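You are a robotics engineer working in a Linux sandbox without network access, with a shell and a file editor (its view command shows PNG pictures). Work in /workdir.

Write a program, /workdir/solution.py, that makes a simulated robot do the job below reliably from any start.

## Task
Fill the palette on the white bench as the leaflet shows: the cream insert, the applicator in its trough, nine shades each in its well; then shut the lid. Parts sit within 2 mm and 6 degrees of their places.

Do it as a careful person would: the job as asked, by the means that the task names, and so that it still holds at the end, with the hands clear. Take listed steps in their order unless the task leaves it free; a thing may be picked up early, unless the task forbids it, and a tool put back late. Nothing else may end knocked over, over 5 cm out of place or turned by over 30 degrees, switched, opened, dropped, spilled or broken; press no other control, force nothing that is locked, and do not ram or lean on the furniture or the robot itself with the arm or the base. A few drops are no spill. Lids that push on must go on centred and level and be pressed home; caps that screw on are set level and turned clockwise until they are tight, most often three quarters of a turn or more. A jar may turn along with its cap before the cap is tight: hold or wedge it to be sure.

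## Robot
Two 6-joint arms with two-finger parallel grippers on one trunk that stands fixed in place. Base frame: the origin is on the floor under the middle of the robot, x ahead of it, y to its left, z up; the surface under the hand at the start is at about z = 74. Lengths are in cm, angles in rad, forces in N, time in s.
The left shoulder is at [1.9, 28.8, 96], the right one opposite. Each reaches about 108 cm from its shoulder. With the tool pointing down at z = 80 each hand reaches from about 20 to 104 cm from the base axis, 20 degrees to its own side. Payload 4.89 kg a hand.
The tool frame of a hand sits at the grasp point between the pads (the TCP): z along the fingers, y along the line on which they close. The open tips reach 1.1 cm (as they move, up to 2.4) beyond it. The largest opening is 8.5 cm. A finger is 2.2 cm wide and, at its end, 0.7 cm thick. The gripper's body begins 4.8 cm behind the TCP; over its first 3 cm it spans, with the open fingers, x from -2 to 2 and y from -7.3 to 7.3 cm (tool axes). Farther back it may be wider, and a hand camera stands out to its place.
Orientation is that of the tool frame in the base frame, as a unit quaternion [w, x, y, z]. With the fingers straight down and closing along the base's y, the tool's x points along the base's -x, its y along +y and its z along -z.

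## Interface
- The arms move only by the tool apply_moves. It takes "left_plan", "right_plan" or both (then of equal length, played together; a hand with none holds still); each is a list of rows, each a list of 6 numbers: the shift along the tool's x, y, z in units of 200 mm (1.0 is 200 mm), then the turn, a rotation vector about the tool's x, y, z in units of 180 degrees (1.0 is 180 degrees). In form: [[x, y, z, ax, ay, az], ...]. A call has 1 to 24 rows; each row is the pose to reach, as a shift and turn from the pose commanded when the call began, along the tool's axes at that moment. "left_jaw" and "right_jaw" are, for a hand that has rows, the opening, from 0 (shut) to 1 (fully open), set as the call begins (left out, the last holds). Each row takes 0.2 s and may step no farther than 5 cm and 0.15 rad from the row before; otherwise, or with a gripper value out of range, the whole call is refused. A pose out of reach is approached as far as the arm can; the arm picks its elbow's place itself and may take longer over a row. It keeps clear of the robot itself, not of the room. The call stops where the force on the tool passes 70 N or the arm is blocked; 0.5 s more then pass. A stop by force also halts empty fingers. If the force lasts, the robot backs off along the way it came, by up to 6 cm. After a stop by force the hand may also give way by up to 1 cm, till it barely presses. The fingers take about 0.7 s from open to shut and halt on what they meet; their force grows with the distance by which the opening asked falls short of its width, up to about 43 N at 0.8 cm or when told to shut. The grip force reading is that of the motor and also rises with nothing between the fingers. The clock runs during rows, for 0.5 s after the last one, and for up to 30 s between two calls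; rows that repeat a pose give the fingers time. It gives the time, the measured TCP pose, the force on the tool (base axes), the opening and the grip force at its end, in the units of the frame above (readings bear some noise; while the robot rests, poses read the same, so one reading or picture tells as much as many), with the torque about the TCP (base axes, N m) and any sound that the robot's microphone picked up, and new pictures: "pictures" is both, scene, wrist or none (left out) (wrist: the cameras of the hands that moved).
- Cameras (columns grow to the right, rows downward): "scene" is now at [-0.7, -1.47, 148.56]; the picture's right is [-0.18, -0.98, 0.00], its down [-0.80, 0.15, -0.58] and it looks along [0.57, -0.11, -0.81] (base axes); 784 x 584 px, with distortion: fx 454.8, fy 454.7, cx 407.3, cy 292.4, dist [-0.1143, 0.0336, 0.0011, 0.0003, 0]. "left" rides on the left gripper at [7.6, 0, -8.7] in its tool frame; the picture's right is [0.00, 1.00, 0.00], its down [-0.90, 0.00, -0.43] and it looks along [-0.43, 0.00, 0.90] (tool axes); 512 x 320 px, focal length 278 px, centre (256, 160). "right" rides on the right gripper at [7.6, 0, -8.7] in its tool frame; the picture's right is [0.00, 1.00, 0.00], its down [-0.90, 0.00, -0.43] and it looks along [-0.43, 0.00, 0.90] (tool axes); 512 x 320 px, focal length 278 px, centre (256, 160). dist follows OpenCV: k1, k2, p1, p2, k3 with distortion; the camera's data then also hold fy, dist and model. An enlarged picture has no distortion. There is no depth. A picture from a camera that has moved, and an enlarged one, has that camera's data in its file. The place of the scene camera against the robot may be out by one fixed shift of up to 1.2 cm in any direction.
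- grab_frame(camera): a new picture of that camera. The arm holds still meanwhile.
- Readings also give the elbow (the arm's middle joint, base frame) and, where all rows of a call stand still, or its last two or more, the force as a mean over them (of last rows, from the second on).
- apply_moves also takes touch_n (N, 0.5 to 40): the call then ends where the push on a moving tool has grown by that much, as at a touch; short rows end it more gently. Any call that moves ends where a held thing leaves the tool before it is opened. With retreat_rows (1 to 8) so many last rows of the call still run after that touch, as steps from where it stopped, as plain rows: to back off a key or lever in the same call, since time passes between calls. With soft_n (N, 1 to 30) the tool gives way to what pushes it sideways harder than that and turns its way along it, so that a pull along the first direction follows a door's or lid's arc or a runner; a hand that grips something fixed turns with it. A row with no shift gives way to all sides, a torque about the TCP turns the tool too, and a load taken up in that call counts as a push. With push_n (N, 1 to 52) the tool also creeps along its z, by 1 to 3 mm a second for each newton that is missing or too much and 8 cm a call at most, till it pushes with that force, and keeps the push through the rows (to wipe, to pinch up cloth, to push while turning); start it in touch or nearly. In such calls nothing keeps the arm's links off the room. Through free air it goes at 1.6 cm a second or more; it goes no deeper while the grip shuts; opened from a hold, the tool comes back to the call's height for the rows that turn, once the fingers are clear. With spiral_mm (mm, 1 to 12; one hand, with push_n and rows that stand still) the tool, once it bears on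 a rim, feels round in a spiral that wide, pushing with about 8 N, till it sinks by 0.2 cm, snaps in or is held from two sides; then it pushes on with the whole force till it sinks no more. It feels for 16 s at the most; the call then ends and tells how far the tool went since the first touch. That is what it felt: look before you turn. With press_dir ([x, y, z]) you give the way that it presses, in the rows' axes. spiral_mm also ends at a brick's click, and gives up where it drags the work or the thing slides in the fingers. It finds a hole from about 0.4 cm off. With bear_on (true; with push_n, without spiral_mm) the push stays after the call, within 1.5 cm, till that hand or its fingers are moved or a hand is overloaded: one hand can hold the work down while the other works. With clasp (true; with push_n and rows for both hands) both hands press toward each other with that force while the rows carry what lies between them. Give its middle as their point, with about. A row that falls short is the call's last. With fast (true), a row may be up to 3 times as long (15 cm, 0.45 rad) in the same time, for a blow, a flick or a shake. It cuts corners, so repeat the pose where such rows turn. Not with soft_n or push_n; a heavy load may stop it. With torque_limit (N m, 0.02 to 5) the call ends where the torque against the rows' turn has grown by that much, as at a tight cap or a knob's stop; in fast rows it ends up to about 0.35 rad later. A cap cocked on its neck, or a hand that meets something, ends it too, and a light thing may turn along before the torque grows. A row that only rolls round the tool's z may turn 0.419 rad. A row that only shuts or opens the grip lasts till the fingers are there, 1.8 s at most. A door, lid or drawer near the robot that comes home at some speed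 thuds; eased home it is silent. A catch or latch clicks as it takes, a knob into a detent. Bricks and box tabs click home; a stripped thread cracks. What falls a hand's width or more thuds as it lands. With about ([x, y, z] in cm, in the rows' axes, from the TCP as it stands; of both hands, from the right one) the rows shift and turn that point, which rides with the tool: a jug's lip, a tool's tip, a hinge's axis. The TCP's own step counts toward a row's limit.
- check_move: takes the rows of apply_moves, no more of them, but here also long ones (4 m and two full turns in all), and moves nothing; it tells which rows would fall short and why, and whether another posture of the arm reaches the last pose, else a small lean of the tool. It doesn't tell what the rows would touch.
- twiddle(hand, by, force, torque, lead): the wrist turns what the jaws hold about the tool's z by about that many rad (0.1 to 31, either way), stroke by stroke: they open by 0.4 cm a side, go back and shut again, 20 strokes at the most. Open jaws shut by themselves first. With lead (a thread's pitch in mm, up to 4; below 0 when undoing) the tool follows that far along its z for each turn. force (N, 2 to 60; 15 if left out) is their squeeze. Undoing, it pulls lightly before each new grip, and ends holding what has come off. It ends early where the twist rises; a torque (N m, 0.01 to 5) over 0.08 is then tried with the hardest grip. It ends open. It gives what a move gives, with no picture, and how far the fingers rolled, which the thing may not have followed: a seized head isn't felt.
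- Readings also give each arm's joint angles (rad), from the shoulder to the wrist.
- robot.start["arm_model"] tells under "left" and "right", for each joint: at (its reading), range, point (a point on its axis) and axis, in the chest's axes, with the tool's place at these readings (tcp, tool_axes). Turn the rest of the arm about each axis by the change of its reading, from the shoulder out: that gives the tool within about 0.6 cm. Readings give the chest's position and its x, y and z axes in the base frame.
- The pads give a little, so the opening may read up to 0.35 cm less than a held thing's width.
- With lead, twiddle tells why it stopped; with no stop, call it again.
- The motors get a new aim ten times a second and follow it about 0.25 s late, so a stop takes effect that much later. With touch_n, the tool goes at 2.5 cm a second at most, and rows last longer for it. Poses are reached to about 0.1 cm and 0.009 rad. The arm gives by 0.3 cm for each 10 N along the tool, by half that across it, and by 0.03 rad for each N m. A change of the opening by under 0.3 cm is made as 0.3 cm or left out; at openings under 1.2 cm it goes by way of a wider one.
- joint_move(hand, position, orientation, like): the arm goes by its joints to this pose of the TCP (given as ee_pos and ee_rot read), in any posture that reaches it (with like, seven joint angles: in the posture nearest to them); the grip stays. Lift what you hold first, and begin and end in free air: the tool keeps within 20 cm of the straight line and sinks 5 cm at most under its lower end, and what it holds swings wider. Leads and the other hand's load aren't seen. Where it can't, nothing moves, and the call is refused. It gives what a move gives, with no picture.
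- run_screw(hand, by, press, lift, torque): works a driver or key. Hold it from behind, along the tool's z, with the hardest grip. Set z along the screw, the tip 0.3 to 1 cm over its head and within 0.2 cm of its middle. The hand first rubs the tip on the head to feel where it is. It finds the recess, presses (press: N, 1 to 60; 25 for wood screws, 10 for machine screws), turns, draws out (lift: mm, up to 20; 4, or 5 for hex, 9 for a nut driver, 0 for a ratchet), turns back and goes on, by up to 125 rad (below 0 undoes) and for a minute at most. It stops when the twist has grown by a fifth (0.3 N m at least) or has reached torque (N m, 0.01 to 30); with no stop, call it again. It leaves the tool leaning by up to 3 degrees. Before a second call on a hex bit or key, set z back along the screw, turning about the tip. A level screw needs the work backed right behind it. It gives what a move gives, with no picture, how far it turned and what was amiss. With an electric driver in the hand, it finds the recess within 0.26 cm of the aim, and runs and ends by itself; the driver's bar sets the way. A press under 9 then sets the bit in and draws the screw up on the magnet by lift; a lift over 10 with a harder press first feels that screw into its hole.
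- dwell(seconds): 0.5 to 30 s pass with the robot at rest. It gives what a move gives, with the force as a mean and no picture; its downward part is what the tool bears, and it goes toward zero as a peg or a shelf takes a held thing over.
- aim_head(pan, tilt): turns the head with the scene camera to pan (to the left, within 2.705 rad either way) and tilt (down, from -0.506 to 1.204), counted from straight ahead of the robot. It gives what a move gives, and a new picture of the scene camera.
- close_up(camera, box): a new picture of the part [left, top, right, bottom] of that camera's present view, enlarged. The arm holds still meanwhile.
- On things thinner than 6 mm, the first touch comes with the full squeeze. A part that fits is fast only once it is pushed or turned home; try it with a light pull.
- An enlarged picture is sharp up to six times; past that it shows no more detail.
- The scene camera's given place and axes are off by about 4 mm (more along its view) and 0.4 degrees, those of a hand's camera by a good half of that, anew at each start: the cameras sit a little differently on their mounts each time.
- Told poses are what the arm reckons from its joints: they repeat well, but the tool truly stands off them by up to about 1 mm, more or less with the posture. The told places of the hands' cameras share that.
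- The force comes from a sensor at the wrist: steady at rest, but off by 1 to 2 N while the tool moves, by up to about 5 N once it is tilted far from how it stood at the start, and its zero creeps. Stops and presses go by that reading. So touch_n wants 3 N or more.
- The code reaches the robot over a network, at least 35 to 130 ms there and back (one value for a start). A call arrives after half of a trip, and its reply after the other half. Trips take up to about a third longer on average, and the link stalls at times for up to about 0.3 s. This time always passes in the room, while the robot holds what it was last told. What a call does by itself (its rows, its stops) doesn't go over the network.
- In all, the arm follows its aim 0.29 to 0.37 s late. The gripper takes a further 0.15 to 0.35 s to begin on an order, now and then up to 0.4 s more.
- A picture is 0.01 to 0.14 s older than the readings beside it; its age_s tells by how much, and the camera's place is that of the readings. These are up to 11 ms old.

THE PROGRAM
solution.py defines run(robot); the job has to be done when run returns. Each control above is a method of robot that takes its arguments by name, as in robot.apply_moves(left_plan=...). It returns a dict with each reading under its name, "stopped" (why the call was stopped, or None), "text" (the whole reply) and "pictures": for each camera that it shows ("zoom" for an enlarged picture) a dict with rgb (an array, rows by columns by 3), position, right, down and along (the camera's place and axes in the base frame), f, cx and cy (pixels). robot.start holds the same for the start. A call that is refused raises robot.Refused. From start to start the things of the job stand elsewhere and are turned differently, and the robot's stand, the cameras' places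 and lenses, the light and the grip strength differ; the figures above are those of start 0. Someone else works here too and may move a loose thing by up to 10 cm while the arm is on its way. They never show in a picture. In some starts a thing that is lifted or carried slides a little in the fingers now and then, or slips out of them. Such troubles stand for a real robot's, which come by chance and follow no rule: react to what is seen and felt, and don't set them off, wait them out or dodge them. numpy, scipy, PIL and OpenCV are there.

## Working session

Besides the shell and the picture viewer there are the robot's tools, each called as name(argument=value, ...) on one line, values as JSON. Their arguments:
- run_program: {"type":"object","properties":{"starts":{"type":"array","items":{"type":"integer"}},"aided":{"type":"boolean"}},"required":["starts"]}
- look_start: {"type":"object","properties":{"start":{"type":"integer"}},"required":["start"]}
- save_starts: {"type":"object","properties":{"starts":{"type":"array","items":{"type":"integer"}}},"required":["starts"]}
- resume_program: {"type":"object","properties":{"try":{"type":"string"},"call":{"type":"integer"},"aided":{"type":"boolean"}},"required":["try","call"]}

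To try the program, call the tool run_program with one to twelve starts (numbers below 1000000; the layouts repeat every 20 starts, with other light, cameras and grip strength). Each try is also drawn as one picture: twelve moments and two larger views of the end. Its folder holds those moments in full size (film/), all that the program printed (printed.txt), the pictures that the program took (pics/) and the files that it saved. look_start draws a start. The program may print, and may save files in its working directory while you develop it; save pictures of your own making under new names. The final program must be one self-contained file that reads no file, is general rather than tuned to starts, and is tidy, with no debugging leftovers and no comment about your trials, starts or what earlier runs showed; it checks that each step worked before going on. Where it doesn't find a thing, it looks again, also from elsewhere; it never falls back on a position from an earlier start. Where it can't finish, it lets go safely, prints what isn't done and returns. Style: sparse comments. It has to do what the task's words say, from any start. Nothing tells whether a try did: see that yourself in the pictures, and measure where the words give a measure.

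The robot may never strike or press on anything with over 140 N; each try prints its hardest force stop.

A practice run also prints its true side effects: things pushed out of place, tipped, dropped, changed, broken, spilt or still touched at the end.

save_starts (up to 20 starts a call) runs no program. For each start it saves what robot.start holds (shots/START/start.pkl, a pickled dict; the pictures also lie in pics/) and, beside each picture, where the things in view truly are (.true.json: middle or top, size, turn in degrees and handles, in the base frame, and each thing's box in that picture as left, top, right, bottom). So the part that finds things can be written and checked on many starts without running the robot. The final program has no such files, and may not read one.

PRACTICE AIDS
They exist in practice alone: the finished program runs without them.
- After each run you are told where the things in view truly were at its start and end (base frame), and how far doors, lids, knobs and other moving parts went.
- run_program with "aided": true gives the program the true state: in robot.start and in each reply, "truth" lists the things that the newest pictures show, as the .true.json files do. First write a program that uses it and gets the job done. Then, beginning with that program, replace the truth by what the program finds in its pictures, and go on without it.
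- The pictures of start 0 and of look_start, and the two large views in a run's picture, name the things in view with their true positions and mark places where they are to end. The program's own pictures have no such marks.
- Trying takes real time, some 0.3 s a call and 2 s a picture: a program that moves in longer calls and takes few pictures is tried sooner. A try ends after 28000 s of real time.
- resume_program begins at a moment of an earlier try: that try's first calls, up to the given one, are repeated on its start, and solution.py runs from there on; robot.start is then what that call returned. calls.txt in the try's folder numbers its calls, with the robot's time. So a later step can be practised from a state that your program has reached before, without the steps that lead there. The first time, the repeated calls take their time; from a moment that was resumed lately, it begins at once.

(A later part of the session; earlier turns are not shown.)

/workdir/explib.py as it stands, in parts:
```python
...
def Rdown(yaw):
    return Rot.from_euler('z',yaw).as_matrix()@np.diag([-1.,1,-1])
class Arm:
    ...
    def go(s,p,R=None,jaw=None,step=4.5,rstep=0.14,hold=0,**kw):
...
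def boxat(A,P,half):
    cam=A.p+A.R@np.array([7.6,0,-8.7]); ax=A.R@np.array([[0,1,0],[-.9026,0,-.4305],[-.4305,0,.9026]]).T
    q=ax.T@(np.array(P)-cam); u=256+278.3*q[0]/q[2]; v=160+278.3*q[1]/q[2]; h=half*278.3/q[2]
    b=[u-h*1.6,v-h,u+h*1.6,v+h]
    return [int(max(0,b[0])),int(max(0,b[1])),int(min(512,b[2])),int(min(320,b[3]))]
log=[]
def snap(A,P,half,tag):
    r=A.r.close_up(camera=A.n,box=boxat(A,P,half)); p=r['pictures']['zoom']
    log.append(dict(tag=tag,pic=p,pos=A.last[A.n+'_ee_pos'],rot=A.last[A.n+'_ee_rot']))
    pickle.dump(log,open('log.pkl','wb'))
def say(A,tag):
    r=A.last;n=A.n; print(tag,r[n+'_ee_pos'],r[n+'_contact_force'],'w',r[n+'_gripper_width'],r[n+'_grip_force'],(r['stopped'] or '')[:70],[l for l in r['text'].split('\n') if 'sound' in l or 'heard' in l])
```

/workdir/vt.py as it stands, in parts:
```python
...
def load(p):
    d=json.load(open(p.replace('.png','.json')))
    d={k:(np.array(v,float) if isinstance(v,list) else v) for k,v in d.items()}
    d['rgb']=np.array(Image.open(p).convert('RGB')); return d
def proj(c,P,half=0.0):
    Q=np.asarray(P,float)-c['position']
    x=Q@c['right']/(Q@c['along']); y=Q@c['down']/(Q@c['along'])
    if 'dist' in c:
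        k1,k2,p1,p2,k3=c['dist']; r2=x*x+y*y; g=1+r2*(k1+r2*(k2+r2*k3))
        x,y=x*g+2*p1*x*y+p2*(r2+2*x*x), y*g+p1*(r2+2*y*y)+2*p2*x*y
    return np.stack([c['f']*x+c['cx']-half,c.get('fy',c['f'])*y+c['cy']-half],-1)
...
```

run_program(starts=[1], aided=true)

```text
start 1: the program ran to its end; ended at 52 s after 43 calls; force stops 0; side effects: none; picture: runs/007_start1/film.png
truly, at the start (base frame, cm): papaya palette middle [42.5, -9.0, 74.6], turned -174.0 degrees; nine well insert middle [56.2, -34.3, 75.4], turned -86.0 degrees; square ivory matte pan middle [44.3, 30.7, 75.5], turned -95.0 degrees; round peach metallic pan middle [46.8, -35.0, 75.5], turned -86.0 degrees; square lemon shimmer pan middle [40.4, -28.6, 75.5], turned -86.0 degrees; square pink metallic pan middle [49.2, 16.7, 75.5], turned -95.0 degrees; round coral red matte pan middle [43.8, 24.0, 75.5], turned -95.0 degrees; square marigold satin pan middle [41.3, -42.1, 75.5], turned -86.0 degrees; square lilac matte pan middle [50.3, 30.3, 75.5], turned -95.0 degrees; round berry glitter pan middle [46.4, -28.2, 75.5], turned -86.0 degrees; round cocoa satin pan middle [43.2, 17.2, 75.5], turned -95.0 degrees; sponge applicator middle [59.4, 22.7, 75.6], turned 175.0 degrees; square lagoon matte pan middle [47.3, -41.7, 75.5], turned -86.0 degrees; right eyeshadow tray middle [50.4, -34.7, 74.6], turned -86.0 degrees; round cobalt metallic pan middle [40.8, -35.4, 75.5], turned -86.0 degrees; papaya palette lid middle [43.8, -21.8, 79.7], turned to 140.0 degrees (shut 0.0, open 140.0)
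truly, at the end (base frame, cm): papaya palette middle [42.5, -8.9, 74.6], turned -174.0 degrees; nine well insert middle [56.2, -34.3, 75.4], turned -86.0 degrees; square ivory matte pan middle [44.3, 30.7, 75.5], turned -95.0 degrees; round peach metallic pan middle [46.8, -35.0, 75.5], turned -86.0 degrees; square lemon shimmer pan middle [40.4, -28.6, 75.5], turned -86.0 degrees; square pink metallic pan middle [49.2, 16.7, 75.5], turned -95.0 degrees; round coral red matte pan middle [43.8, 24.0, 75.5], turned -95.0 degrees; square marigold satin pan middle [41.3, -42.1, 75.5], turned -86.0 degrees; square lilac matte pan middle [50.3, 30.3, 75.5], turned -95.0 degrees; round berry glitter pan middle [46.4, -28.2, 75.5], turned -86.0 degrees; round cocoa satin pan middle [43.2, 17.2, 75.5], turned -95.0 degrees; sponge applicator middle [59.4, 22.7, 75.6], turned 175.0 degrees; papaya palette lid middle [43.8, -21.7, 79.7], turned to 140.0 degrees (shut 0.0, open 140.0); square fern shimmer pan middle [49.7, 23.5, 75.5], turned -95.0 degrees; left eyeshadow tray middle [53.3, 23.2, 74.8], turned -95.0 degrees; round cobalt metallic pan middle [40.8, -35.4, 75.5], turned -86.0 degrees
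truly, parts that move: papaya palette lid turns from 0 (shut) to 140 (open) degrees: 140 at the start, 108 to 140 on the way, 140 at the end
5, 86.04] [0.5, -0.4, 0.3] w 0.0 26.3  []
130 [44.31, -26.49, 86.94] [0.5, 0.0, 1.0] w 0.0 26.4  []
125 [44.26, -25.55, 87.7] [-0.2, -0.2, 0.3] w 0.0 26.6  []
120 [44.05, -24.46, 88.38] [-0.3, 0.0, 0.9] w 0.0 27.0  []
115 [43.99, -23.35, 88.96] [0.2, -0.2, 0.0] w 0.0 26.9  []
110 [43.83, -22.18, 89.4] [0.2, -0.4, 0.6] w 0.0 26.4  []
    [('papaya palette', [42.5, -8.9, 74.6], None, -174.0), ('papaya palette lid', [43.5, -18.5, 82.0], 108.0, None)]
    [('papaya palette', [42.5, -8.9, 74.6], None, -174.0), ('papaya palette lid', [43.8, -21.7, 79.7], 140.0, None)]
110 [43.85, -22.17, 89.4] [0.6, -1.0, 0.5] w 0.0 26.8  []
100 [43.67, -19.76, 90.04] [0.3, -0.6, 0.5] w 0.0 26.8  []
90 [43.34, -17.28, 90.27] [-1.0, -0.3, 0.6] w 0.0 26.6  []
80 [43.14, -14.74, 90.07] [-0.3, -0.2, 1.0] w 0.0 26.2  []
70 [42.86, -12.32, 89.39] [0.1, -0.8, 0.8] w 0.0 26.2  []
60 [42.64, -10.01, 88.37] [0.2, -0.2, 0.8] w 0.0 26.3  []
    [('papaya palette', [42.5, -8.9, 74.6], None, -174.0), ('papaya palette lid', [43.8, -21.7, 79.7], 140.0, None)]
    [('papaya palette', [42.5, -8.9, 74.6], None, -174.0), ('papaya palette lid', [43.8, -21.7, 79.7], 140.0, None)]
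60 [42.77, -10.97, 88.61] [-0.4, -0.3, -0.1] w 0.0 26.9  []
50 [42.6, -9.1, 87.45] [0.2, -0.4, 1.3] w 0.0 27.1  []
40 [42.39, -7.43, 85.99] [0.4, -0.1, 1.7] w 0.0 26.6  []
30 [42.23, -6.04, 84.17] [-0.1, -0.4, 1.2] w 0.0 26.4  []
20 [42.15, -4.92, 82.3] [1.0, -0.2, 0.5] w 0.0 27.2  []
    [('papaya palette', [42.5, -8.9, 74.6], None, -174.0), ('papaya palette lid', [43.8, -21.7, 79.7], 140.0, None)]
    [('papaya palette', [42.5, -8.9, 74.6], None, -174.0), ('papaya palette lid', [43.8, -21.7, 79.7], 140.0, None)]
15 [42.11, -4.55, 81.23] [-0.2, 0.3, 0.9] w 0.0 26.8  []
10 [42.1, -4.21, 80.18] [-0.3, 0.6, 0.5] w 0.0 26.8  []
5 [42.05, -3.97, 79.07] [0.2, 0.7, 1.2] w 0.0 27.0  []
    [('papaya palette', [42.5, -8.9, 74.6], None, -174.0), ('papaya palette lid', [43.8, -21.7, 79.7], 140.0, None)]
touch [42.03, -3.87, 77.59] [0.2, 0.0, 0.7] w 0.0 27.3 stopped in row 19 (right hand): the force on the tool changed by as mu []
    [('papaya palette', [42.5, -8.9, 74.6], None, -174.0), ('papaya palette lid', [43.8, -21.7, 79.7], 140.0, None)]
press [42.05, -3.8, 77.57] [-2.8, -2.2, 11.3] w 0.0 26.9  []
    [('papaya palette', [42.5, -8.9, 74.6], None, -174.0), ('papaya palette lid', [43.8, -21.7, 79.7], 140.0, None)]
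    [('papaya palette', [42.5, -8.9, 74.6], None, -174.0), ('papaya palette lid', [43.8, -21.7, 79.7], 140.0, None)]
```

```bash
cd /workdir; cat > truth.py <<'EOF'
import json, numpy as np
def things(s):
    t=[]
    for c in ('scene','left','right'): t+=json.load(open(f'shots/{s%20}/pics/000_{c}.true.json'))['things']
    return {o['name']:o for o in t}
EOF
python3 -c "
from truth import *
from vt import *
import cv2
tiles=[]
for s in range(20):
    T=things(s); p=T['papaya palette']; a=np.radians(p['yaw']); U=np.array([np.cos(a),np.sin(a)]); V=np.array([-U[1],U[0]])
    out=[]
    for n,o in T.items():
        if 'pan' in n or 'insert' in n or 'applic' in n:
            d=np.array(o['centre'][:2])-p['centre'][:2]; u,v=d@U,d@V
            e=np.hypot(max(abs(u)-6.2,0),max(v-18.35,7.2-v,0))
            if e<7: out.append((n.split()[1],round(float(u),1),round(float(v-18.35),1)))
    print(s,out)
    c=load(f'shots/{s}/pics/000_scene.png'); im=c['rgb']; 
    hsv=cv2.cvtColor(im,cv2.COLOR_RGB2HSV)
    q=proj(c,np.array([np.mean([o['centre'] for n,o in T.items() if 'pan' in n],0)+[40,-14,7]]))[0].astype(int)
    tiles.append(cv2.resize(im[max(0,q[1]-45):q[1]+45,q[0]-60:q[0]+60],(300,225),interpolation=cv2.INTER_CUBIC))
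Image.fromarray(np.vstack([np.hstack(tiles[i:i+5]) for i in range(0,20,5)])).save('pics/a.png')
"
```

```text
0 []
1 [('lemon', 4.1, 0.9), ('berry', -1.9, 1.2)]
2 []
3 [('pink', -0.2, 3.9), ('cocoa', -5.8, 1.8)]
4 []
5 []
6 []
7 []
8 []
9 [('pink', -4.9, -0.1), ('cocoa', -10.7, -1.7)]
10 []
11 [('lemon', 0.6, 6.8), ('berry', -4.3, 3.3)]
12 []
13 [('pink', 10.3, 2.1), ('cocoa', 4.3, 2.6)]
14 [('lemon', 8.9, 0.2), ('berry', 3.4, 2.6)]
15 []
16 [('berry', 8.6, 4.9)]
17 [('lemon', 8.7, 4.2), ('berry', 2.7, 4.7)]
18 []
19 []
```

View /workdir/pics/a.png

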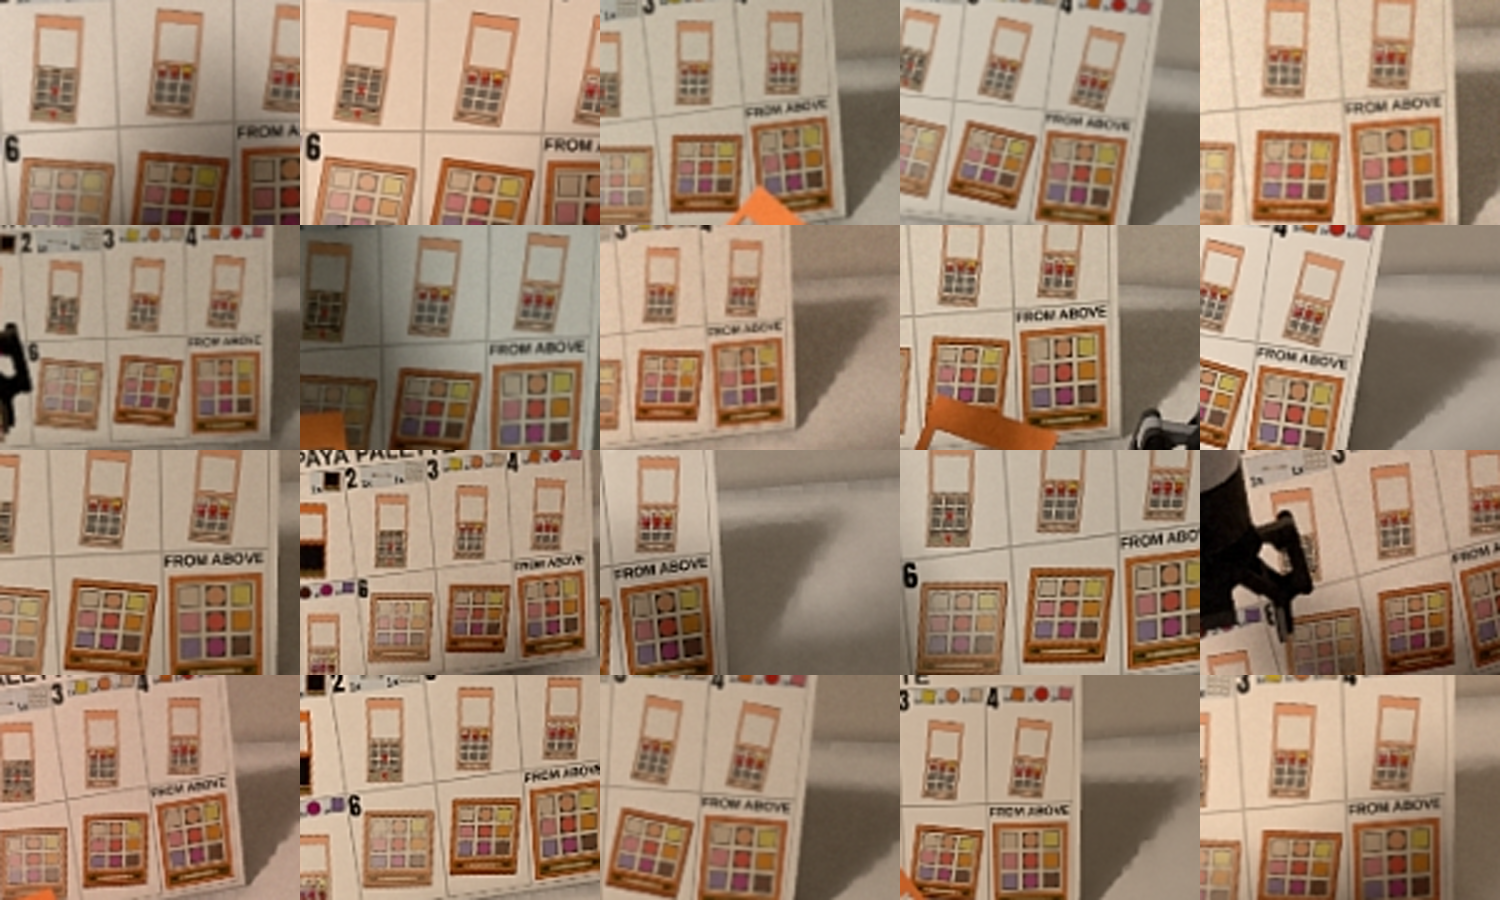

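```bash
cd /workdir; cat explib.py > solution.py; cat >> solution.py <<'EOF'
def odd(r):
    return [l for l in r['text'].split('\n') if not l.startswith(('left','right','chest','head','clock','stopped'))]
def lid(A,tag=''):
    r=A.r.grab_frame(camera='scene')
    print('   ',tag,[(o['centre'],o.get('now'),o.get('yaw')) for o in r['truth'] if 'palette' in o['name']])
    return {o['name']:o for o in r['truth']}
def run(robot):
    L=Arm(robot,'left'); R=Arm(robot,'right')
    L.go([50,45,105])
    T={o['name']:o for o in robot.start['truth']}
    fall=T['papaya palette']['yaw']>-100
    piv=np.array(T['papaya palette lid']['pivot']); ax=np.array(T['papaya palette lid']['axis']); Z=np.array([0,0,1.]); V=np.cross(ax,Z); V/=np.linalg.norm(V)
    yaw=np.arctan2(V[1],V[0])
    if not fall:
        c=piv-V*12.9
        R.go(c+Z*25,Rdown(yaw),jaw=.8); R.go(c+Z*2.5); r=R.go(c+Z*1,step=.1,touch_n=3); say(R,'touch')
        R.go(R.p-Z*.2,hold=1); say(R,'press')
        R.go(R.p-V*4,step=.4,hold=1); say(R,'drag'); R.go(R.p+Z*25); T=lid(R,'dragged'); piv=piv-V*4
    Rp=Rdown(yaw+np.pi/2 if yaw<0 else yaw-np.pi/2); w=5.0
    def tipat(deg): a=np.radians(deg); return piv-V*14.5*np.cos(a)+Z*14.5*np.sin(a)
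    def at(deg,side,depth): return tipat(deg)-V*side*(w/2-.2)+Z*(2.1-depth)
    R.go(at(140,.6,1.6)+Z*10,Rp,jaw=w/8.5)
    R.go(at(140,.6,1.6),pictures='wrist'); say(R,'behind')
    for d in (140,130,120,110,100,90,85,80):
        r=R.go(at(d,1,1.6),step=1); 
        if odd(r): print(d,odd(r))
    lid(R,'80')
    if fall:
        r=R.go(R.p+Z*4,hold=4); print(odd(r)); lid(R); r=robot.dwell(seconds=3); print(odd(r)); lid(R)
    else:
        for d in (60,50,40,30,20,15,10,6):
            r=R.go(at(d,-1,min(1.6,w*np.tan(np.radians(d))-.3)),step=.7); print(d,r['right_contact_force'],odd(r)); lid(R)
        r=R.go(R.p-V*1.5,step=.2); print(odd(r)); lid(R)
    c=piv-V*13.6
    R.go(R.p+Z*4); R.go(c+Z*5,Rdown(yaw),jaw=.5,pictures='wrist'); r=R.go(c+Z*1.8,step=.15,touch_n=3); say(R,'touch'); print(odd(r)); lid(R)
    for k in range(3):
        r=R.go(R.p-Z*.25,step=.1,hold=1); say(R,'press'); print(odd(r))
    R.go(R.p+Z*10,jaw=1,pictures='wrist'); lid(R)
EOF
```

```text
(no output)
```

run_program(starts=[1,4], aided=true)

```text
start 1: the program ran to its end; ended at 58 s after 46 calls; force stops 0; side effects: none; picture: runs/008_start1/film.png
truly, at the start (base frame, cm): papaya palette middle [42.5, -9.0, 74.6], turned -174.0 degrees; nine well insert middle [56.2, -34.3, 75.4], turned -86.0 degrees; square ivory matte pan middle [44.3, 30.7, 75.5], turned -95.0 degrees; round peach metallic pan middle [46.8, -35.0, 75.5], turned -86.0 degrees; square lemon shimmer pan middle [40.4, -28.6, 75.5], turned -86.0 degrees; square pink metallic pan middle [49.2, 16.7, 75.5], turned -95.0 degrees; round coral red matte pan middle [43.8, 24.0, 75.5], turned -95.0 degrees; square marigold satin pan middle [41.3, -42.1, 75.5], turned -86.0 degrees; square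 lilac matte pan middle [50.3, 30.3, 75.5], turned -95.0 degrees; round berry glitter pan middle [46.4, -28.2, 75.5], turned -86.0 degrees; round cocoa satin pan middle [43.2, 17.2, 75.5], turned -95.0 degrees; sponge applicator middle [59.4, 22.7, 75.6], turned 175.0 degrees; square lagoon matte pan middle [47.3, -41.7, 75.5], turned -86.0 degrees; right eyeshadow tray middle [50.4, -34.7, 74.6], turned -86.0 degrees; round cobalt metallic pan middle [40.8, -35.4, 75.5], turned -86.0 degrees; papaya palette lid middle [43.8, -21.8, 79.7], turned to 140.0 degrees (shut 0.0, open 140.0)
truly, at the end (base frame, cm): papaya palette middle [42.1, -5.1, 74.6], turned -174.0 degrees; nine well insert middle [56.2, -34.3, 75.4], turned -86.0 degrees; square ivory matte pan middle [44.3, 30.7, 75.5], turned -95.0 degrees; round peach metallic pan middle [46.8, -35.0, 75.5], turned -86.0 degrees; square lemon shimmer pan middle [40.4, -28.6, 75.5], turned -86.0 degrees; square pink metallic pan middle [49.2, 16.7, 75.5], turned -95.0 degrees; round coral red matte pan middle [43.8, 24.0, 75.5], turned -95.0 degrees; square marigold satin pan middle [41.3, -42.1, 75.5], turned -86.0 degrees; square lilac matte pan middle [50.3, 30.3, 75.5], turned -95.0 degrees; round berry glitter pan middle [46.4, -28.2, 75.5], turned -86.0 degrees; round cocoa satin pan middle [43.2, 17.2, 75.5], turned -95.0 degrees; sponge applicator middle [59.4, 22.7, 75.6], turned 175.0 degrees; papaya palette lid middle [42.1, -5.1, 75.4], turned to -0.0 degrees (shut 0.0, open 140.0); square fern shimmer pan middle [49.7, 23.5, 75.5], turned -95.0 degrees; left eyeshadow tray middle [53.3, 23.2, 74.8], turned -95.0 degrees; round cobalt metallic pan middle [40.8, -35.4, 75.5], turned -86.0 degrees
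truly, parts that move: papaya palette lid turns from 0 (shut) to 140 (open) degrees: 140 at the start, -0 to 140 on the way, -0 at the end
touch [41.98, -3.36, 76.86] [-0.5, 0.4, 0.4] w 6.84 0.4 stopped in row 11 (right hand): the force on the tool changed by as mu []
press [41.99, -3.36, 76.85] [-0.8, -0.7, 5.0] w 6.84 0.8  []
drag [41.61, 0.51, 76.85] [0.9, -2.9, 5.5] w 6.84 1.6  []
    dragged [([42.1, -5.1, 74.6], None, -174.0), ([43.5, -17.9, 79.7], 140.0, None)]
behind [43.83, -21.95, 85.02] [0.0, -1.0, 1.0] w 5.04 0.1  []
    80 [([42.1, -4.9, 74.6], None, -174.0), ([42.7, -10.9, 82.3], 78.7, None)]
60 [-0.5, 0.1, 0.3] []
     [([42.1, -4.9, 74.6], None, -174.0), ([42.5, -9.2, 81.8], 64.1, None)]
50 [0.4, -0.2, 1.5] []
     [([42.1, -4.9, 74.6], None, -174.0), ([42.4, -7.6, 80.8], 49.3, None)]
40 [-0.5, 0.1, 0.9] []
     [([42.1, -5.0, 74.6], None, -174.0), ([42.3, -6.7, 79.9], 38.6, None)]
30 [-0.4, 0.3, 0.6] []
     [([42.1, -5.1, 74.6], None, -174.0), ([42.2, -6.0, 78.7], 27.7, None)]
20 [-0.4, 0.3, 0.2] []
     [([42.1, -5.1, 74.6], None, -174.0), ([42.2, -5.5, 77.4], 15.8, None)]
15 [0.1, -0.2, 0.7] ['heard: click']
     [([42.1, -5.1, 74.6], None, -174.0), ([42.1, -5.1, 75.4], -0.0, None)]
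10 [-0.2, 0.2, 0.9] []
     [([42.1, -5.1, 74.6], None, -174.0), ([42.1, -5.1, 75.4], -0.0, None)]
6 [-0.6, 0.3, 1.7] []
     [([42.1, -5.1, 74.6], None, -174.0), ([42.1, -5.1, 75.4], -0.0, None)]
[]
     [([42.1, -5.1, 74.6], None, -174.0), ([42.1, -5.1, 75.4], -0.0, None)]
touch [41.58, 1.24, 77.79] [0.7, 0.1, 1.6] w 4.25 0.5 stopped in row 19 (right hand): the force on the tool changed by as mu []
[]
     [([42.1, -5.1, 74.6], None, -174.0), ([42.1, -5.1, 75.4], -0.0, None)]
press [41.58, 1.24, 77.77] [0.0, -0.7, 6.1] w 4.25 0.9  []
[]
press [41.57, 1.24, 77.75] [0.4, -2.9, 13.3] w 4.28 1.7  []
[]
press [41.61, 1.25, 77.72] [-0.1, -3.4, 18.6] w 4.32 2.8  []
[]
     [([42.1, -5.1, 74.6], None, -174.0), ([42.1, -5.1, 75.4], -0.0, None)]

start 4: the program ran to its end; ended at 38 s after 25 calls; force stops 0; side effects: none; picture: runs/008_start4/film.png
truly, at the start (base frame, cm): papaya palette middle [47.7, -8.7, 74.6], turned -90.0 degrees; nine well insert middle [62.4, -33.0, 75.4], turned -81.0 degrees; square ivory matte pan middle [43.3, 24.1, 75.5], turned -79.0 degrees; round peach metallic pan middle [53.1, -34.5, 75.5], turned -81.0 degrees; square lemon shimmer pan middle [46.1, -28.8, 75.5], turned -81.0 degrees; square pink metallic pan middle [51.8, 12.0, 75.5], turned -79.0 degrees; round coral red matte pan middle [44.6, 17.5, 75.5], turned -79.0 degrees; square marigold satin pan middle [48.3, -42.2, 75.5], turned -81.0 degrees; square lilac matte pan middle [49.2, 25.3, 75.5], turned -79.0 degrees; round berry glitter pan middle [52.0, -27.8, 75.5], turned -81.0 degrees; round cocoa satin pan middle [45.9, 10.8, 75.5], turned -79.0 degrees; sponge applicator middle [60.0, 20.5, 75.6], turned -169.0 degrees; square fern shimmer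 pan middle [50.5, 18.6, 75.5], turned -79.0 degrees; left eyeshadow tray middle [54.0, 19.3, 74.8], turned -79.0 degrees; papaya palette lid middle [60.6, -8.8, 79.7], turned to 140.0 degrees (shut 0.0, open 140.0); square lagoon matte pan middle [54.3, -41.2, 75.5], turned -81.0 degrees
truly, at the end (base frame, cm): papaya palette middle [47.6, -8.7, 74.6], turned -90.0 degrees; nine well insert middle [62.4, -33.0, 75.4], turned -81.0 degrees; square ivory matte pan middle [43.3, 24.1, 75.5], turned -79.0 degrees; round peach metallic pan middle [53.1, -34.5, 75.5], turned -81.0 degrees; square lemon shimmer pan middle [46.1, -28.8, 75.5], turned -81.0 degrees; square pink metallic pan middle [51.8, 12.0, 75.5], turned -79.0 degrees; round coral red matte pan middle [44.6, 17.5, 75.5], turned -79.0 degrees; square marigold satin pan middle [48.3, -42.2, 75.5], turned -81.0 degrees; square lilac matte pan middle [49.2, 25.3, 75.5], turned -79.0 degrees; round berry glitter pan middle [52.0, -27.8, 75.5], turned -81.0 degrees; round cocoa satin pan middle [45.9, 10.8, 75.5], turned -79.0 degrees; sponge applicator middle [60.0, 20.5, 75.6], turned -169.0 degrees; papaya palette lid middle [47.6, -8.7, 75.4], turned to -0.0 degrees (shut 0.0, open 140.0); round cobalt metallic pan middle [47.2, -35.5, 75.5], turned -81.0 degrees; square fern shimmer pan middle [50.5, 18.6, 75.5], turned -79.0 degrees; right eyeshadow tray middle [56.7, -33.9, 74.6], turned -81.0 degrees
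truly, parts that move: papaya palette lid turns from 0 (shut) to 140 (open) degrees: 140 at the start, -0 to 140 on the way, -0 at the end
behind [64.58, -8.91, 85.02] [0.5, -0.2, 0.0] w 5.0 0.0  []
    80 [([47.6, -8.7, 74.6], None, -90.0), ([53.5, -8.8, 82.3], 78.3, None)]
[]
     [([47.6, -8.7, 74.6], None, -90.0), ([53.5, -8.8, 82.3], 78.2, None)]
[]
     [([47.6, -8.7, 74.6], None, -90.0), ([53.5, -8.8, 82.3], 78.2, None)]
touch [41.27, -8.7, 77.46] [0.4, 0.6, 0.9] w 4.25 0.1 stopped in row 21 (right hand): the force on the tool changed by as mu []
[]
     [([47.6, -8.7, 74.6], None, -90.0), ([53.5, -8.8, 82.3], 78.0, None)]
press [41.28, -8.69, 77.43] [0.0, -0.1, 5.5] w 4.25 0.4  []
[]
press [41.28, -8.66, 77.41] [-2.1, -0.5, 14.3] w 4.33 2.3  []
[]
press [41.28, -8.68, 77.41] [-2.8, 0.5, 19.5] w 4.35 3.3  []
[]
     [([47.6, -8.7, 74.6], None, -90.0), ([47.6, -8.7, 75.4], -0.0, None)]
```

```bash
cd /workdir; cat explib.py > solution.py; cat >> solution.py <<'EOF'
def run(robot):
    L=Arm(robot,'left'); R=Arm(robot,'right')
    L.go([50,45,105])
    rng=np.random.default_rng(0); D=Rdown(0.3)
    err=lambda r,t:(np.array(r['right_ee_pos'])-t)
    def f(e): return '(%5.2f %5.2f %5.2f)'%tuple(e)
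    for mode in ('plain','hold','integ','wiggle','touch'):
        print(mode)
        for k in range(5):
            t=np.array([48,-8.3,80])+rng.uniform(-3,3,3)*[1,1,0]
            R.go(t+[.3,.2,5.5],D); r=R.go(t,hold=4 if mode=='hold' else 0,**({'touch_n':5} if mode=='touch' else {})); out=[f(err(r,t))]
            for i in range(4):
                e=err(r,t)
                if mode in('plain',): r=robot.dwell(seconds=1.5)
                elif mode=='hold': r=R.go(t,hold=6)
                elif mode in('integ','touch'): r=R.go(R.p-e*.7,hold=1)
                else:
                    c=R.p-e*.7; d=R.R.T@(c-R.p)/20; rows=[list(d+o/20)+[0,0,0] for o in np.array([[.15,.15,-.1],[-.1,-.1,0],[.05,.05,0],[0,0,0],[0,0,0]])]
                    r=robot.apply_moves(right_plan=rows); R.p=c
                out.append(f(err(r,t)))
            print(' '.join(out))
EOF
```

```text
(no output)
```

run_program(starts=[0])

```text
start 0: the program ran to its end; ended at 240 s after 151 calls; force stops 0; side effects: none; picture: runs/009_start0/film.png
truly, at the start (base frame, cm): papaya palette middle [48.0, -8.3, 74.6], turned -127.0 degrees; nine well insert middle [59.9, -35.1, 75.4], turned -90.0 degrees; square ivory matte pan middle [42.1, 27.3, 75.5], turned -85.0 degrees; round peach metallic pan middle [50.5, -35.1, 75.5], turned -90.0 degrees; square lemon shimmer pan middle [44.5, -28.3, 75.5], turned -90.0 degrees; square pink metallic pan middle [49.2, 14.3, 75.5], turned -85.0 degrees; round coral red matte pan middle [42.7, 20.6, 75.5], turned -85.0 degrees; square marigold satin pan middle [44.4, -41.9, 75.5], turned -90.0 degrees; square lilac matte pan middle [48.1, 27.8, 75.5], turned -85.0 degrees; round berry glitter pan middle [50.5, -28.3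, 75.5], turned -90.0 degrees; round cocoa satin pan middle [43.2, 13.8, 75.5], turned -85.0 degrees; sponge applicator middle [58.3, 21.8, 75.6], turned -175.0 degrees; square lagoon matte pan middle [50.4, -41.9, 75.5], turned -90.0 degrees; square fern shimmer pan middle [48.6, 21.0, 75.5], turned -85.0 degrees; left eyeshadow tray middle [52.2, 21.3, 74.8], turned -85.0 degrees; right eyeshadow tray middle [54.1, -35.1, 74.6], turned -90.0 degrees
truly, at the end (base frame, cm): papaya palette middle [48.0, -8.3, 74.6], turned -127.0 degrees; nine well insert middle [59.9, -35.1, 75.4], turned -90.0 degrees; square ivory matte pan middle [42.1, 27.3, 75.5], turned -85.0 degrees; round peach metallic pan middle [50.5, -35.1, 75.5], turned -90.0 degrees; square lemon shimmer pan middle [44.5, -28.3, 75.5], turned -90.0 degrees; square pink metallic pan middle [49.2, 14.3, 75.5], turned -85.0 degrees; round coral red matte pan middle [42.7, 20.6, 75.5], turned -85.0 degrees; square marigold satin pan middle [44.4, -41.9, 75.5], turned -90.0 degrees; square lilac matte pan middle [48.1, 27.8, 75.5], turned -85.0 degrees; round berry glitter pan middle [50.5, -28.3, 75.5], turned -90.0 degrees; round cocoa satin pan middle [43.2, 13.8, 75.5], turned -85.0 degrees; sponge applicator middle [58.3, 21.8, 75.6], turned -175.0 degrees; papaya palette lid middle [58.4, -16.0, 79.7], turned to 140.0 degrees (shut 0.0, open 140.0); square fern shimmer pan middle [48.6, 21.0, 75.5], turned -85.0 degrees; left eyeshadow tray middle [52.2, 21.3, 74.8], turned -85.0 degrees; round cobalt metallic pan middle [44.5, -35.1, 75.5], turned -90.0 degrees
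truly, parts that move: papaya palette lid turns from 0 (shut) to 140 (open) degrees: 140 at the start, 140 to 140 on the way, 140 at the end
02 -0.01  0.04) (-0.02 -0.01  0.04) (-0.02 -0.01  0.04) (-0.02 -0.01  0.04)
(-0.05 -0.04  0.02) (-0.04 -0.03  0.01) (-0.04 -0.03  0.01) (-0.04 -0.03  0.01) (-0.04 -0.03  0.01)
( 0.00 -0.02  0.05) ( 0.00 -0.01  0.06) ( 0.00 -0.01  0.06) ( 0.00 -0.01  0.06) ( 0.00 -0.01  0.06)
(-0.03 -0.01  0.05) (-0.02 -0.05 -0.01) (-0.02 -0.05 -0.01) (-0.02 -0.05 -0.01) (-0.02 -0.05 -0.01)
(-0.08 -0.01  0.04) (-0.08 -0.03  0.02) (-0.08 -0.03  0.02) (-0.08 -0.03  0.02) (-0.08 -0.03  0.02)
hold
(-0.07  0.00 -0.02) (-0.07  0.00 -0.01) (-0.07  0.00 -0.01) (-0.07  0.00 -0.01) (-0.07  0.00 -0.01)
(-0.06 -0.02  0.03) (-0.06 -0.02  0.03) (-0.06 -0.02  0.04) (-0.06 -0.02  0.03) (-0.06 -0.02  0.04)
(-0.04 -0.01  0.02) (-0.04 -0.01  0.02) (-0.04 -0.01  0.02) (-0.04 -0.01  0.02) (-0.04 -0.01  0.02)
(-0.04 -0.03  0.04) (-0.04 -0.03  0.04) (-0.04 -0.03  0.04) (-0.04 -0.03  0.04) (-0.04 -0.03  0.04)
(-0.11 -0.02  0.02) (-0.11 -0.02  0.02) (-0.11 -0.02  0.02) (-0.11 -0.02  0.02) (-0.11 -0.02  0.02)
integ
(-0.03  0.01 -0.02) (-0.03  0.02  0.00) (-0.03  0.02 -0.01) (-0.03  0.02 -0.01) ( 0.05 -0.01 -0.01)
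(-0.05 -0.01  0.03) (-0.04 -0.00  0.04) (-0.03 -0.00 -0.06) ( 0.03 -0.02  0.01) ( 0.03 -0.02  0.00)
(-0.09 -0.02 -0.01) ( 0.02  0.04 -0.01) (-0.02 -0.07  0.01) ( 0.00  0.05  0.00) ( 0.00  0.04  0.00)
(-0.07  0.02  0.04) (-0.09  0.01 -0.01) ( 0.04 -0.02  0.00) ( 0.03 -0.02  0.01) ( 0.03 -0.02  0.00)
(-0.04  0.00  0.01) (-0.07  0.00  0.02) ( 0.01 -0.03  0.02) ( 0.00 -0.03  0.02) ( 0.00 -0.03  0.02)
wiggle
(-0.10 -0.00  0.00) (-0.02 -0.00  0.03) (-0.01  0.02  0.03) ( 0.02 -0.01 -0.05) (-0.00 -0.00  0.05)
(-0.08 -0.01  0.02) (-0.03  0.00 -0.02) (-0.03  0.01  0.00) ( 0.03  0.02  0.03) ( 0.03  0.01  0.02)
(-0.11  0.02  0.00) (-0.01  0.00  0.00) (-0.05  0.01  0.04) (-0.02 -0.01  0.02) ( 0.02  0.00  0.03)
(-0.12  0.01  0.02) (-0.02 -0.00  0.03) ( 0.01 -0.00  0.04) (-0.01 -0.00 -0.07) ( 0.00 -0.00  0.03)
(-0.10 -0.01  0.04) (-0.05  0.02  0.04) (-0.03  0.02 -0.08) ( 0.01  0.02 -0.06) ( 0.00  0.01  0.06)
touch
(-0.11 -0.02  0.05) ( 0.00  0.04 -0.04) ( 0.01  0.03 -0.03) ( 0.00 -0.04  0.05) (-0.01 -0.04  0.04)
(-0.06  0.04  0.06) (-0.05  0.04 -0.05) ( 0.02 -0.06  0.03) ( 0.01 -0.06  0.02) ( 0.04  0.03  0.03)
(-0.10  0.04  0.03) ( 0.01 -0.00  0.03) ( 0.01 -0.00  0.03) ( 0.00 -0.01 -0.07) (-0.06  0.02 -0.01)
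(-0.11 -0.01  0.02) (-0.03 -0.03  0.02) (-0.03 -0.03  0.03) (-0.01  0.08  0.02) (-0.01  0.08  0.02)
(-0.13  0.00  0.02) (-0.02 -0.03  0.02) (-0.03 -0.02  0.02) ( 0.08  0.07  0.03) (-0.04 -0.01  0.02)
```

```bash
cd /workdir; cat runs/009_start0/printed.txt | head -14
```

```text
plain
(-0.00  0.00  0.05) (-0.02 -0.01  0.04) (-0.02 -0.01  0.04) (-0.02 -0.01  0.04) (-0.02 -0.01  0.04)
(-0.05 -0.04  0.02) (-0.04 -0.03  0.01) (-0.04 -0.03  0.01) (-0.04 -0.03  0.01) (-0.04 -0.03  0.01)
( 0.00 -0.02  0.05) ( 0.00 -0.01  0.06) ( 0.00 -0.01  0.06) ( 0.00 -0.01  0.06) ( 0.00 -0.01  0.06)
(-0.03 -0.01  0.05) (-0.02 -0.05 -0.01) (-0.02 -0.05 -0.01) (-0.02 -0.05 -0.01) (-0.02 -0.05 -0.01)
(-0.08 -0.01  0.04) (-0.08 -0.03  0.02) (-0.08 -0.03  0.02) (-0.08 -0.03  0.02) (-0.08 -0.03  0.02)
hold
(-0.07  0.00 -0.02) (-0.07  0.00 -0.01) (-0.07  0.00 -0.01) (-0.07  0.00 -0.01) (-0.07  0.00 -0.01)
(-0.06 -0.02  0.03) (-0.06 -0.02  0.03) (-0.06 -0.02  0.04) (-0.06 -0.02  0.03) (-0.06 -0.02  0.04)
(-0.04 -0.01  0.02) (-0.04 -0.01  0.02) (-0.04 -0.01  0.02) (-0.04 -0.01  0.02) (-0.04 -0.01  0.02)
(-0.04 -0.03  0.04) (-0.04 -0.03  0.04) (-0.04 -0.03  0.04) (-0.04 -0.03  0.04) (-0.04 -0.03  0.04)
(-0.11 -0.02  0.02) (-0.11 -0.02  0.02) (-0.11 -0.02  0.02) (-0.11 -0.02  0.02) (-0.11 -0.02  0.02)
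integ
(-0.03  0.01 -0.02) (-0.03  0.02  0.00) (-0.03  0.02 -0.01) (-0.03  0.02 -0.01) ( 0.05 -0.01 -0.01)
```

```bash
cd /workdir; cat explib.py > solution.py; cat >> solution.py <<'EOF'
def tip(w): return np.interp(w,[0,.8,1.7,2.6,3.4,4.3,5.1,6.8,8.5],[2.39,2.42,2.43,2.39,2.31,2.19,2.07,1.66,1.08])
TR={}
def shot(A,cam,box,tag):
    r=A.r.close_up(camera=cam,box=box) if box else A.r.grab_frame(camera=cam)
    p=list(r['pictures'].values())[0]
    for o in r.get('truth',[]): TR.setdefault(o['name'],o)
    log.append(dict(tag=tag,cam=cam,pic=p,pos=A.last[A.n+'_ee_pos'],rot=A.last[A.n+'_ee_rot'],w=A.last[A.n+'_gripper_width']))
def near(yaw,per): return (yaw+per/2)%per-per/2
def run(robot):
    for o in robot.start['truth']: TR[o['name']]=o
    L=Arm(robot,'left'); R=Arm(robot,'right'); Z=np.array([0,0,1.])
    L.go([55,42,114]); R.go([55,-48,114])
    shot(L,'scene',None,'scene')
    for b in ([130,150,450,420],[350,150,670,420],[280,50,500,215]): shot(L,'scene',b,'scene')
    pal=TR['papaya palette']; c=np.array(pal['centre'])+Z*.6; py=np.radians(pal['yaw']); y0=near(py,np.pi/2)
    for A,names,park in ((R,['round peach metallic pan','square lemon shimmer pan'][1:0],[55,-48,114]),(L,['square ivory matte pan','round coral red matte pan','square lilac matte pan'],[55,42,114])):
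        mid=np.mean([o['centre'] for n,o in TR.items() if ('pan' in n or 'inse' in n or 'appl' in n) and (o['centre'][1]>c[1])==(A is L)],0)
        A.go([mid[0]-2,mid[1],100],Rdown(0)); shot(A,A.n,None,'tray')
        A.go(c+Z*22,Rdown(y0)); shot(A,A.n,None,'palhigh')
        for dy,z in ((0,13),(1.3,14),(-1.3,14)):
            A.go(c+Z*z,Rdown(y0+dy),hold=2); shot(A,A.n,boxat(A,c,8.5),'cal')
        A.go(c+Z*22,Rdown(0))
        if A is R:
            for n in ('round peach metallic pan','square marigold satin pan'):
                o=TR[n]; p=np.array(o['centre']); p[2]=75.65; D=Rdown(near(np.radians(o['yaw']),np.pi/2))
                A.go(p+Z*22,D,jaw=.42); A.go(p+Z*8,hold=2); shot(A,A.n,boxat(A,p,2.2),'look '+n); A.go(p+Z*22)
        for n in names+(['sponge applicator'] if A is L else []):
            o=TR[n]; p=np.array(o['centre']); app='appl' in n; p[2]=75.62 if app else 75.65
            yaw=near(np.radians(o['yaw'])+np.pi/2,np.pi) if app else near(np.radians(o['yaw']),np.pi/2); D=Rdown(yaw); X=D@[-1,0,0]; h=6 if app else 2.2
            A.go(p+Z*15,D,jaw=.3 if app else .42)
            A.go(p+Z*8+X*(2 if app else 5),hold=2); shot(A,A.n,boxat(A,p,h),'look '+n)
            A.go(p+Z*3.5,hold=2); shot(A,A.n,boxat(A,p,h),'pre '+n)
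            g=p+Z*(2.4-.36); A.go(g,hold=1); A.go(g,jaw=(.3 if app else 2.2)/8.5,hold=3); say(A,n)
            A.go(g+Z*13); A.go(c+Z*15,Rdown(y0)); A.go(c+Z*7.5,hold=2); shot(A,A.n,boxat(A,A.p-Z*2,h+.6),'held '+n)
            if app:
                V=np.array([-np.sin(py),np.cos(py),0]); t=c-V*5.7; A.go(t+Z*7.5,Rdown(near(py,np.pi))); A.go(t+Z*2.6,hold=2); shot(A,A.n,boxat(A,t,7),'hover '+n)
                A.go(A.p,jaw=1.4/8.5,hold=3); say(A,'released'); A.go(t+Z*9,jaw=.8,hold=2); shot(A,A.n,boxat(A,t,7),'placed '+n)
                r=robot.grab_frame(camera='left'); a=[o for o in r['truth'] if 'appl' in o['name']][0]; print('trough',(np.array(a['centre'])-t)@np.array([[V[1],-V[0],0],V,Z]).T,a['yaw']-pal['yaw'],a['tilt'])
                A.go(t+Z*20)
            else:
                A.go(c+Z*15); A.go(g+Z*13,D); A.go(g+Z*.06,hold=1); A.go(A.p,jaw=.42,hold=2); A.go(g+Z*13)
        A.go(park,Rdown(0),jaw=1)
    pickle.dump((log,TR),open('log.pkl','wb')); print('leaflet',TR.get('leaflet'))
EOF
sed -i "s/^    pickle.dump(log,open('log.pkl','wb'))$//" solution.py
```

```text
(no output)
```

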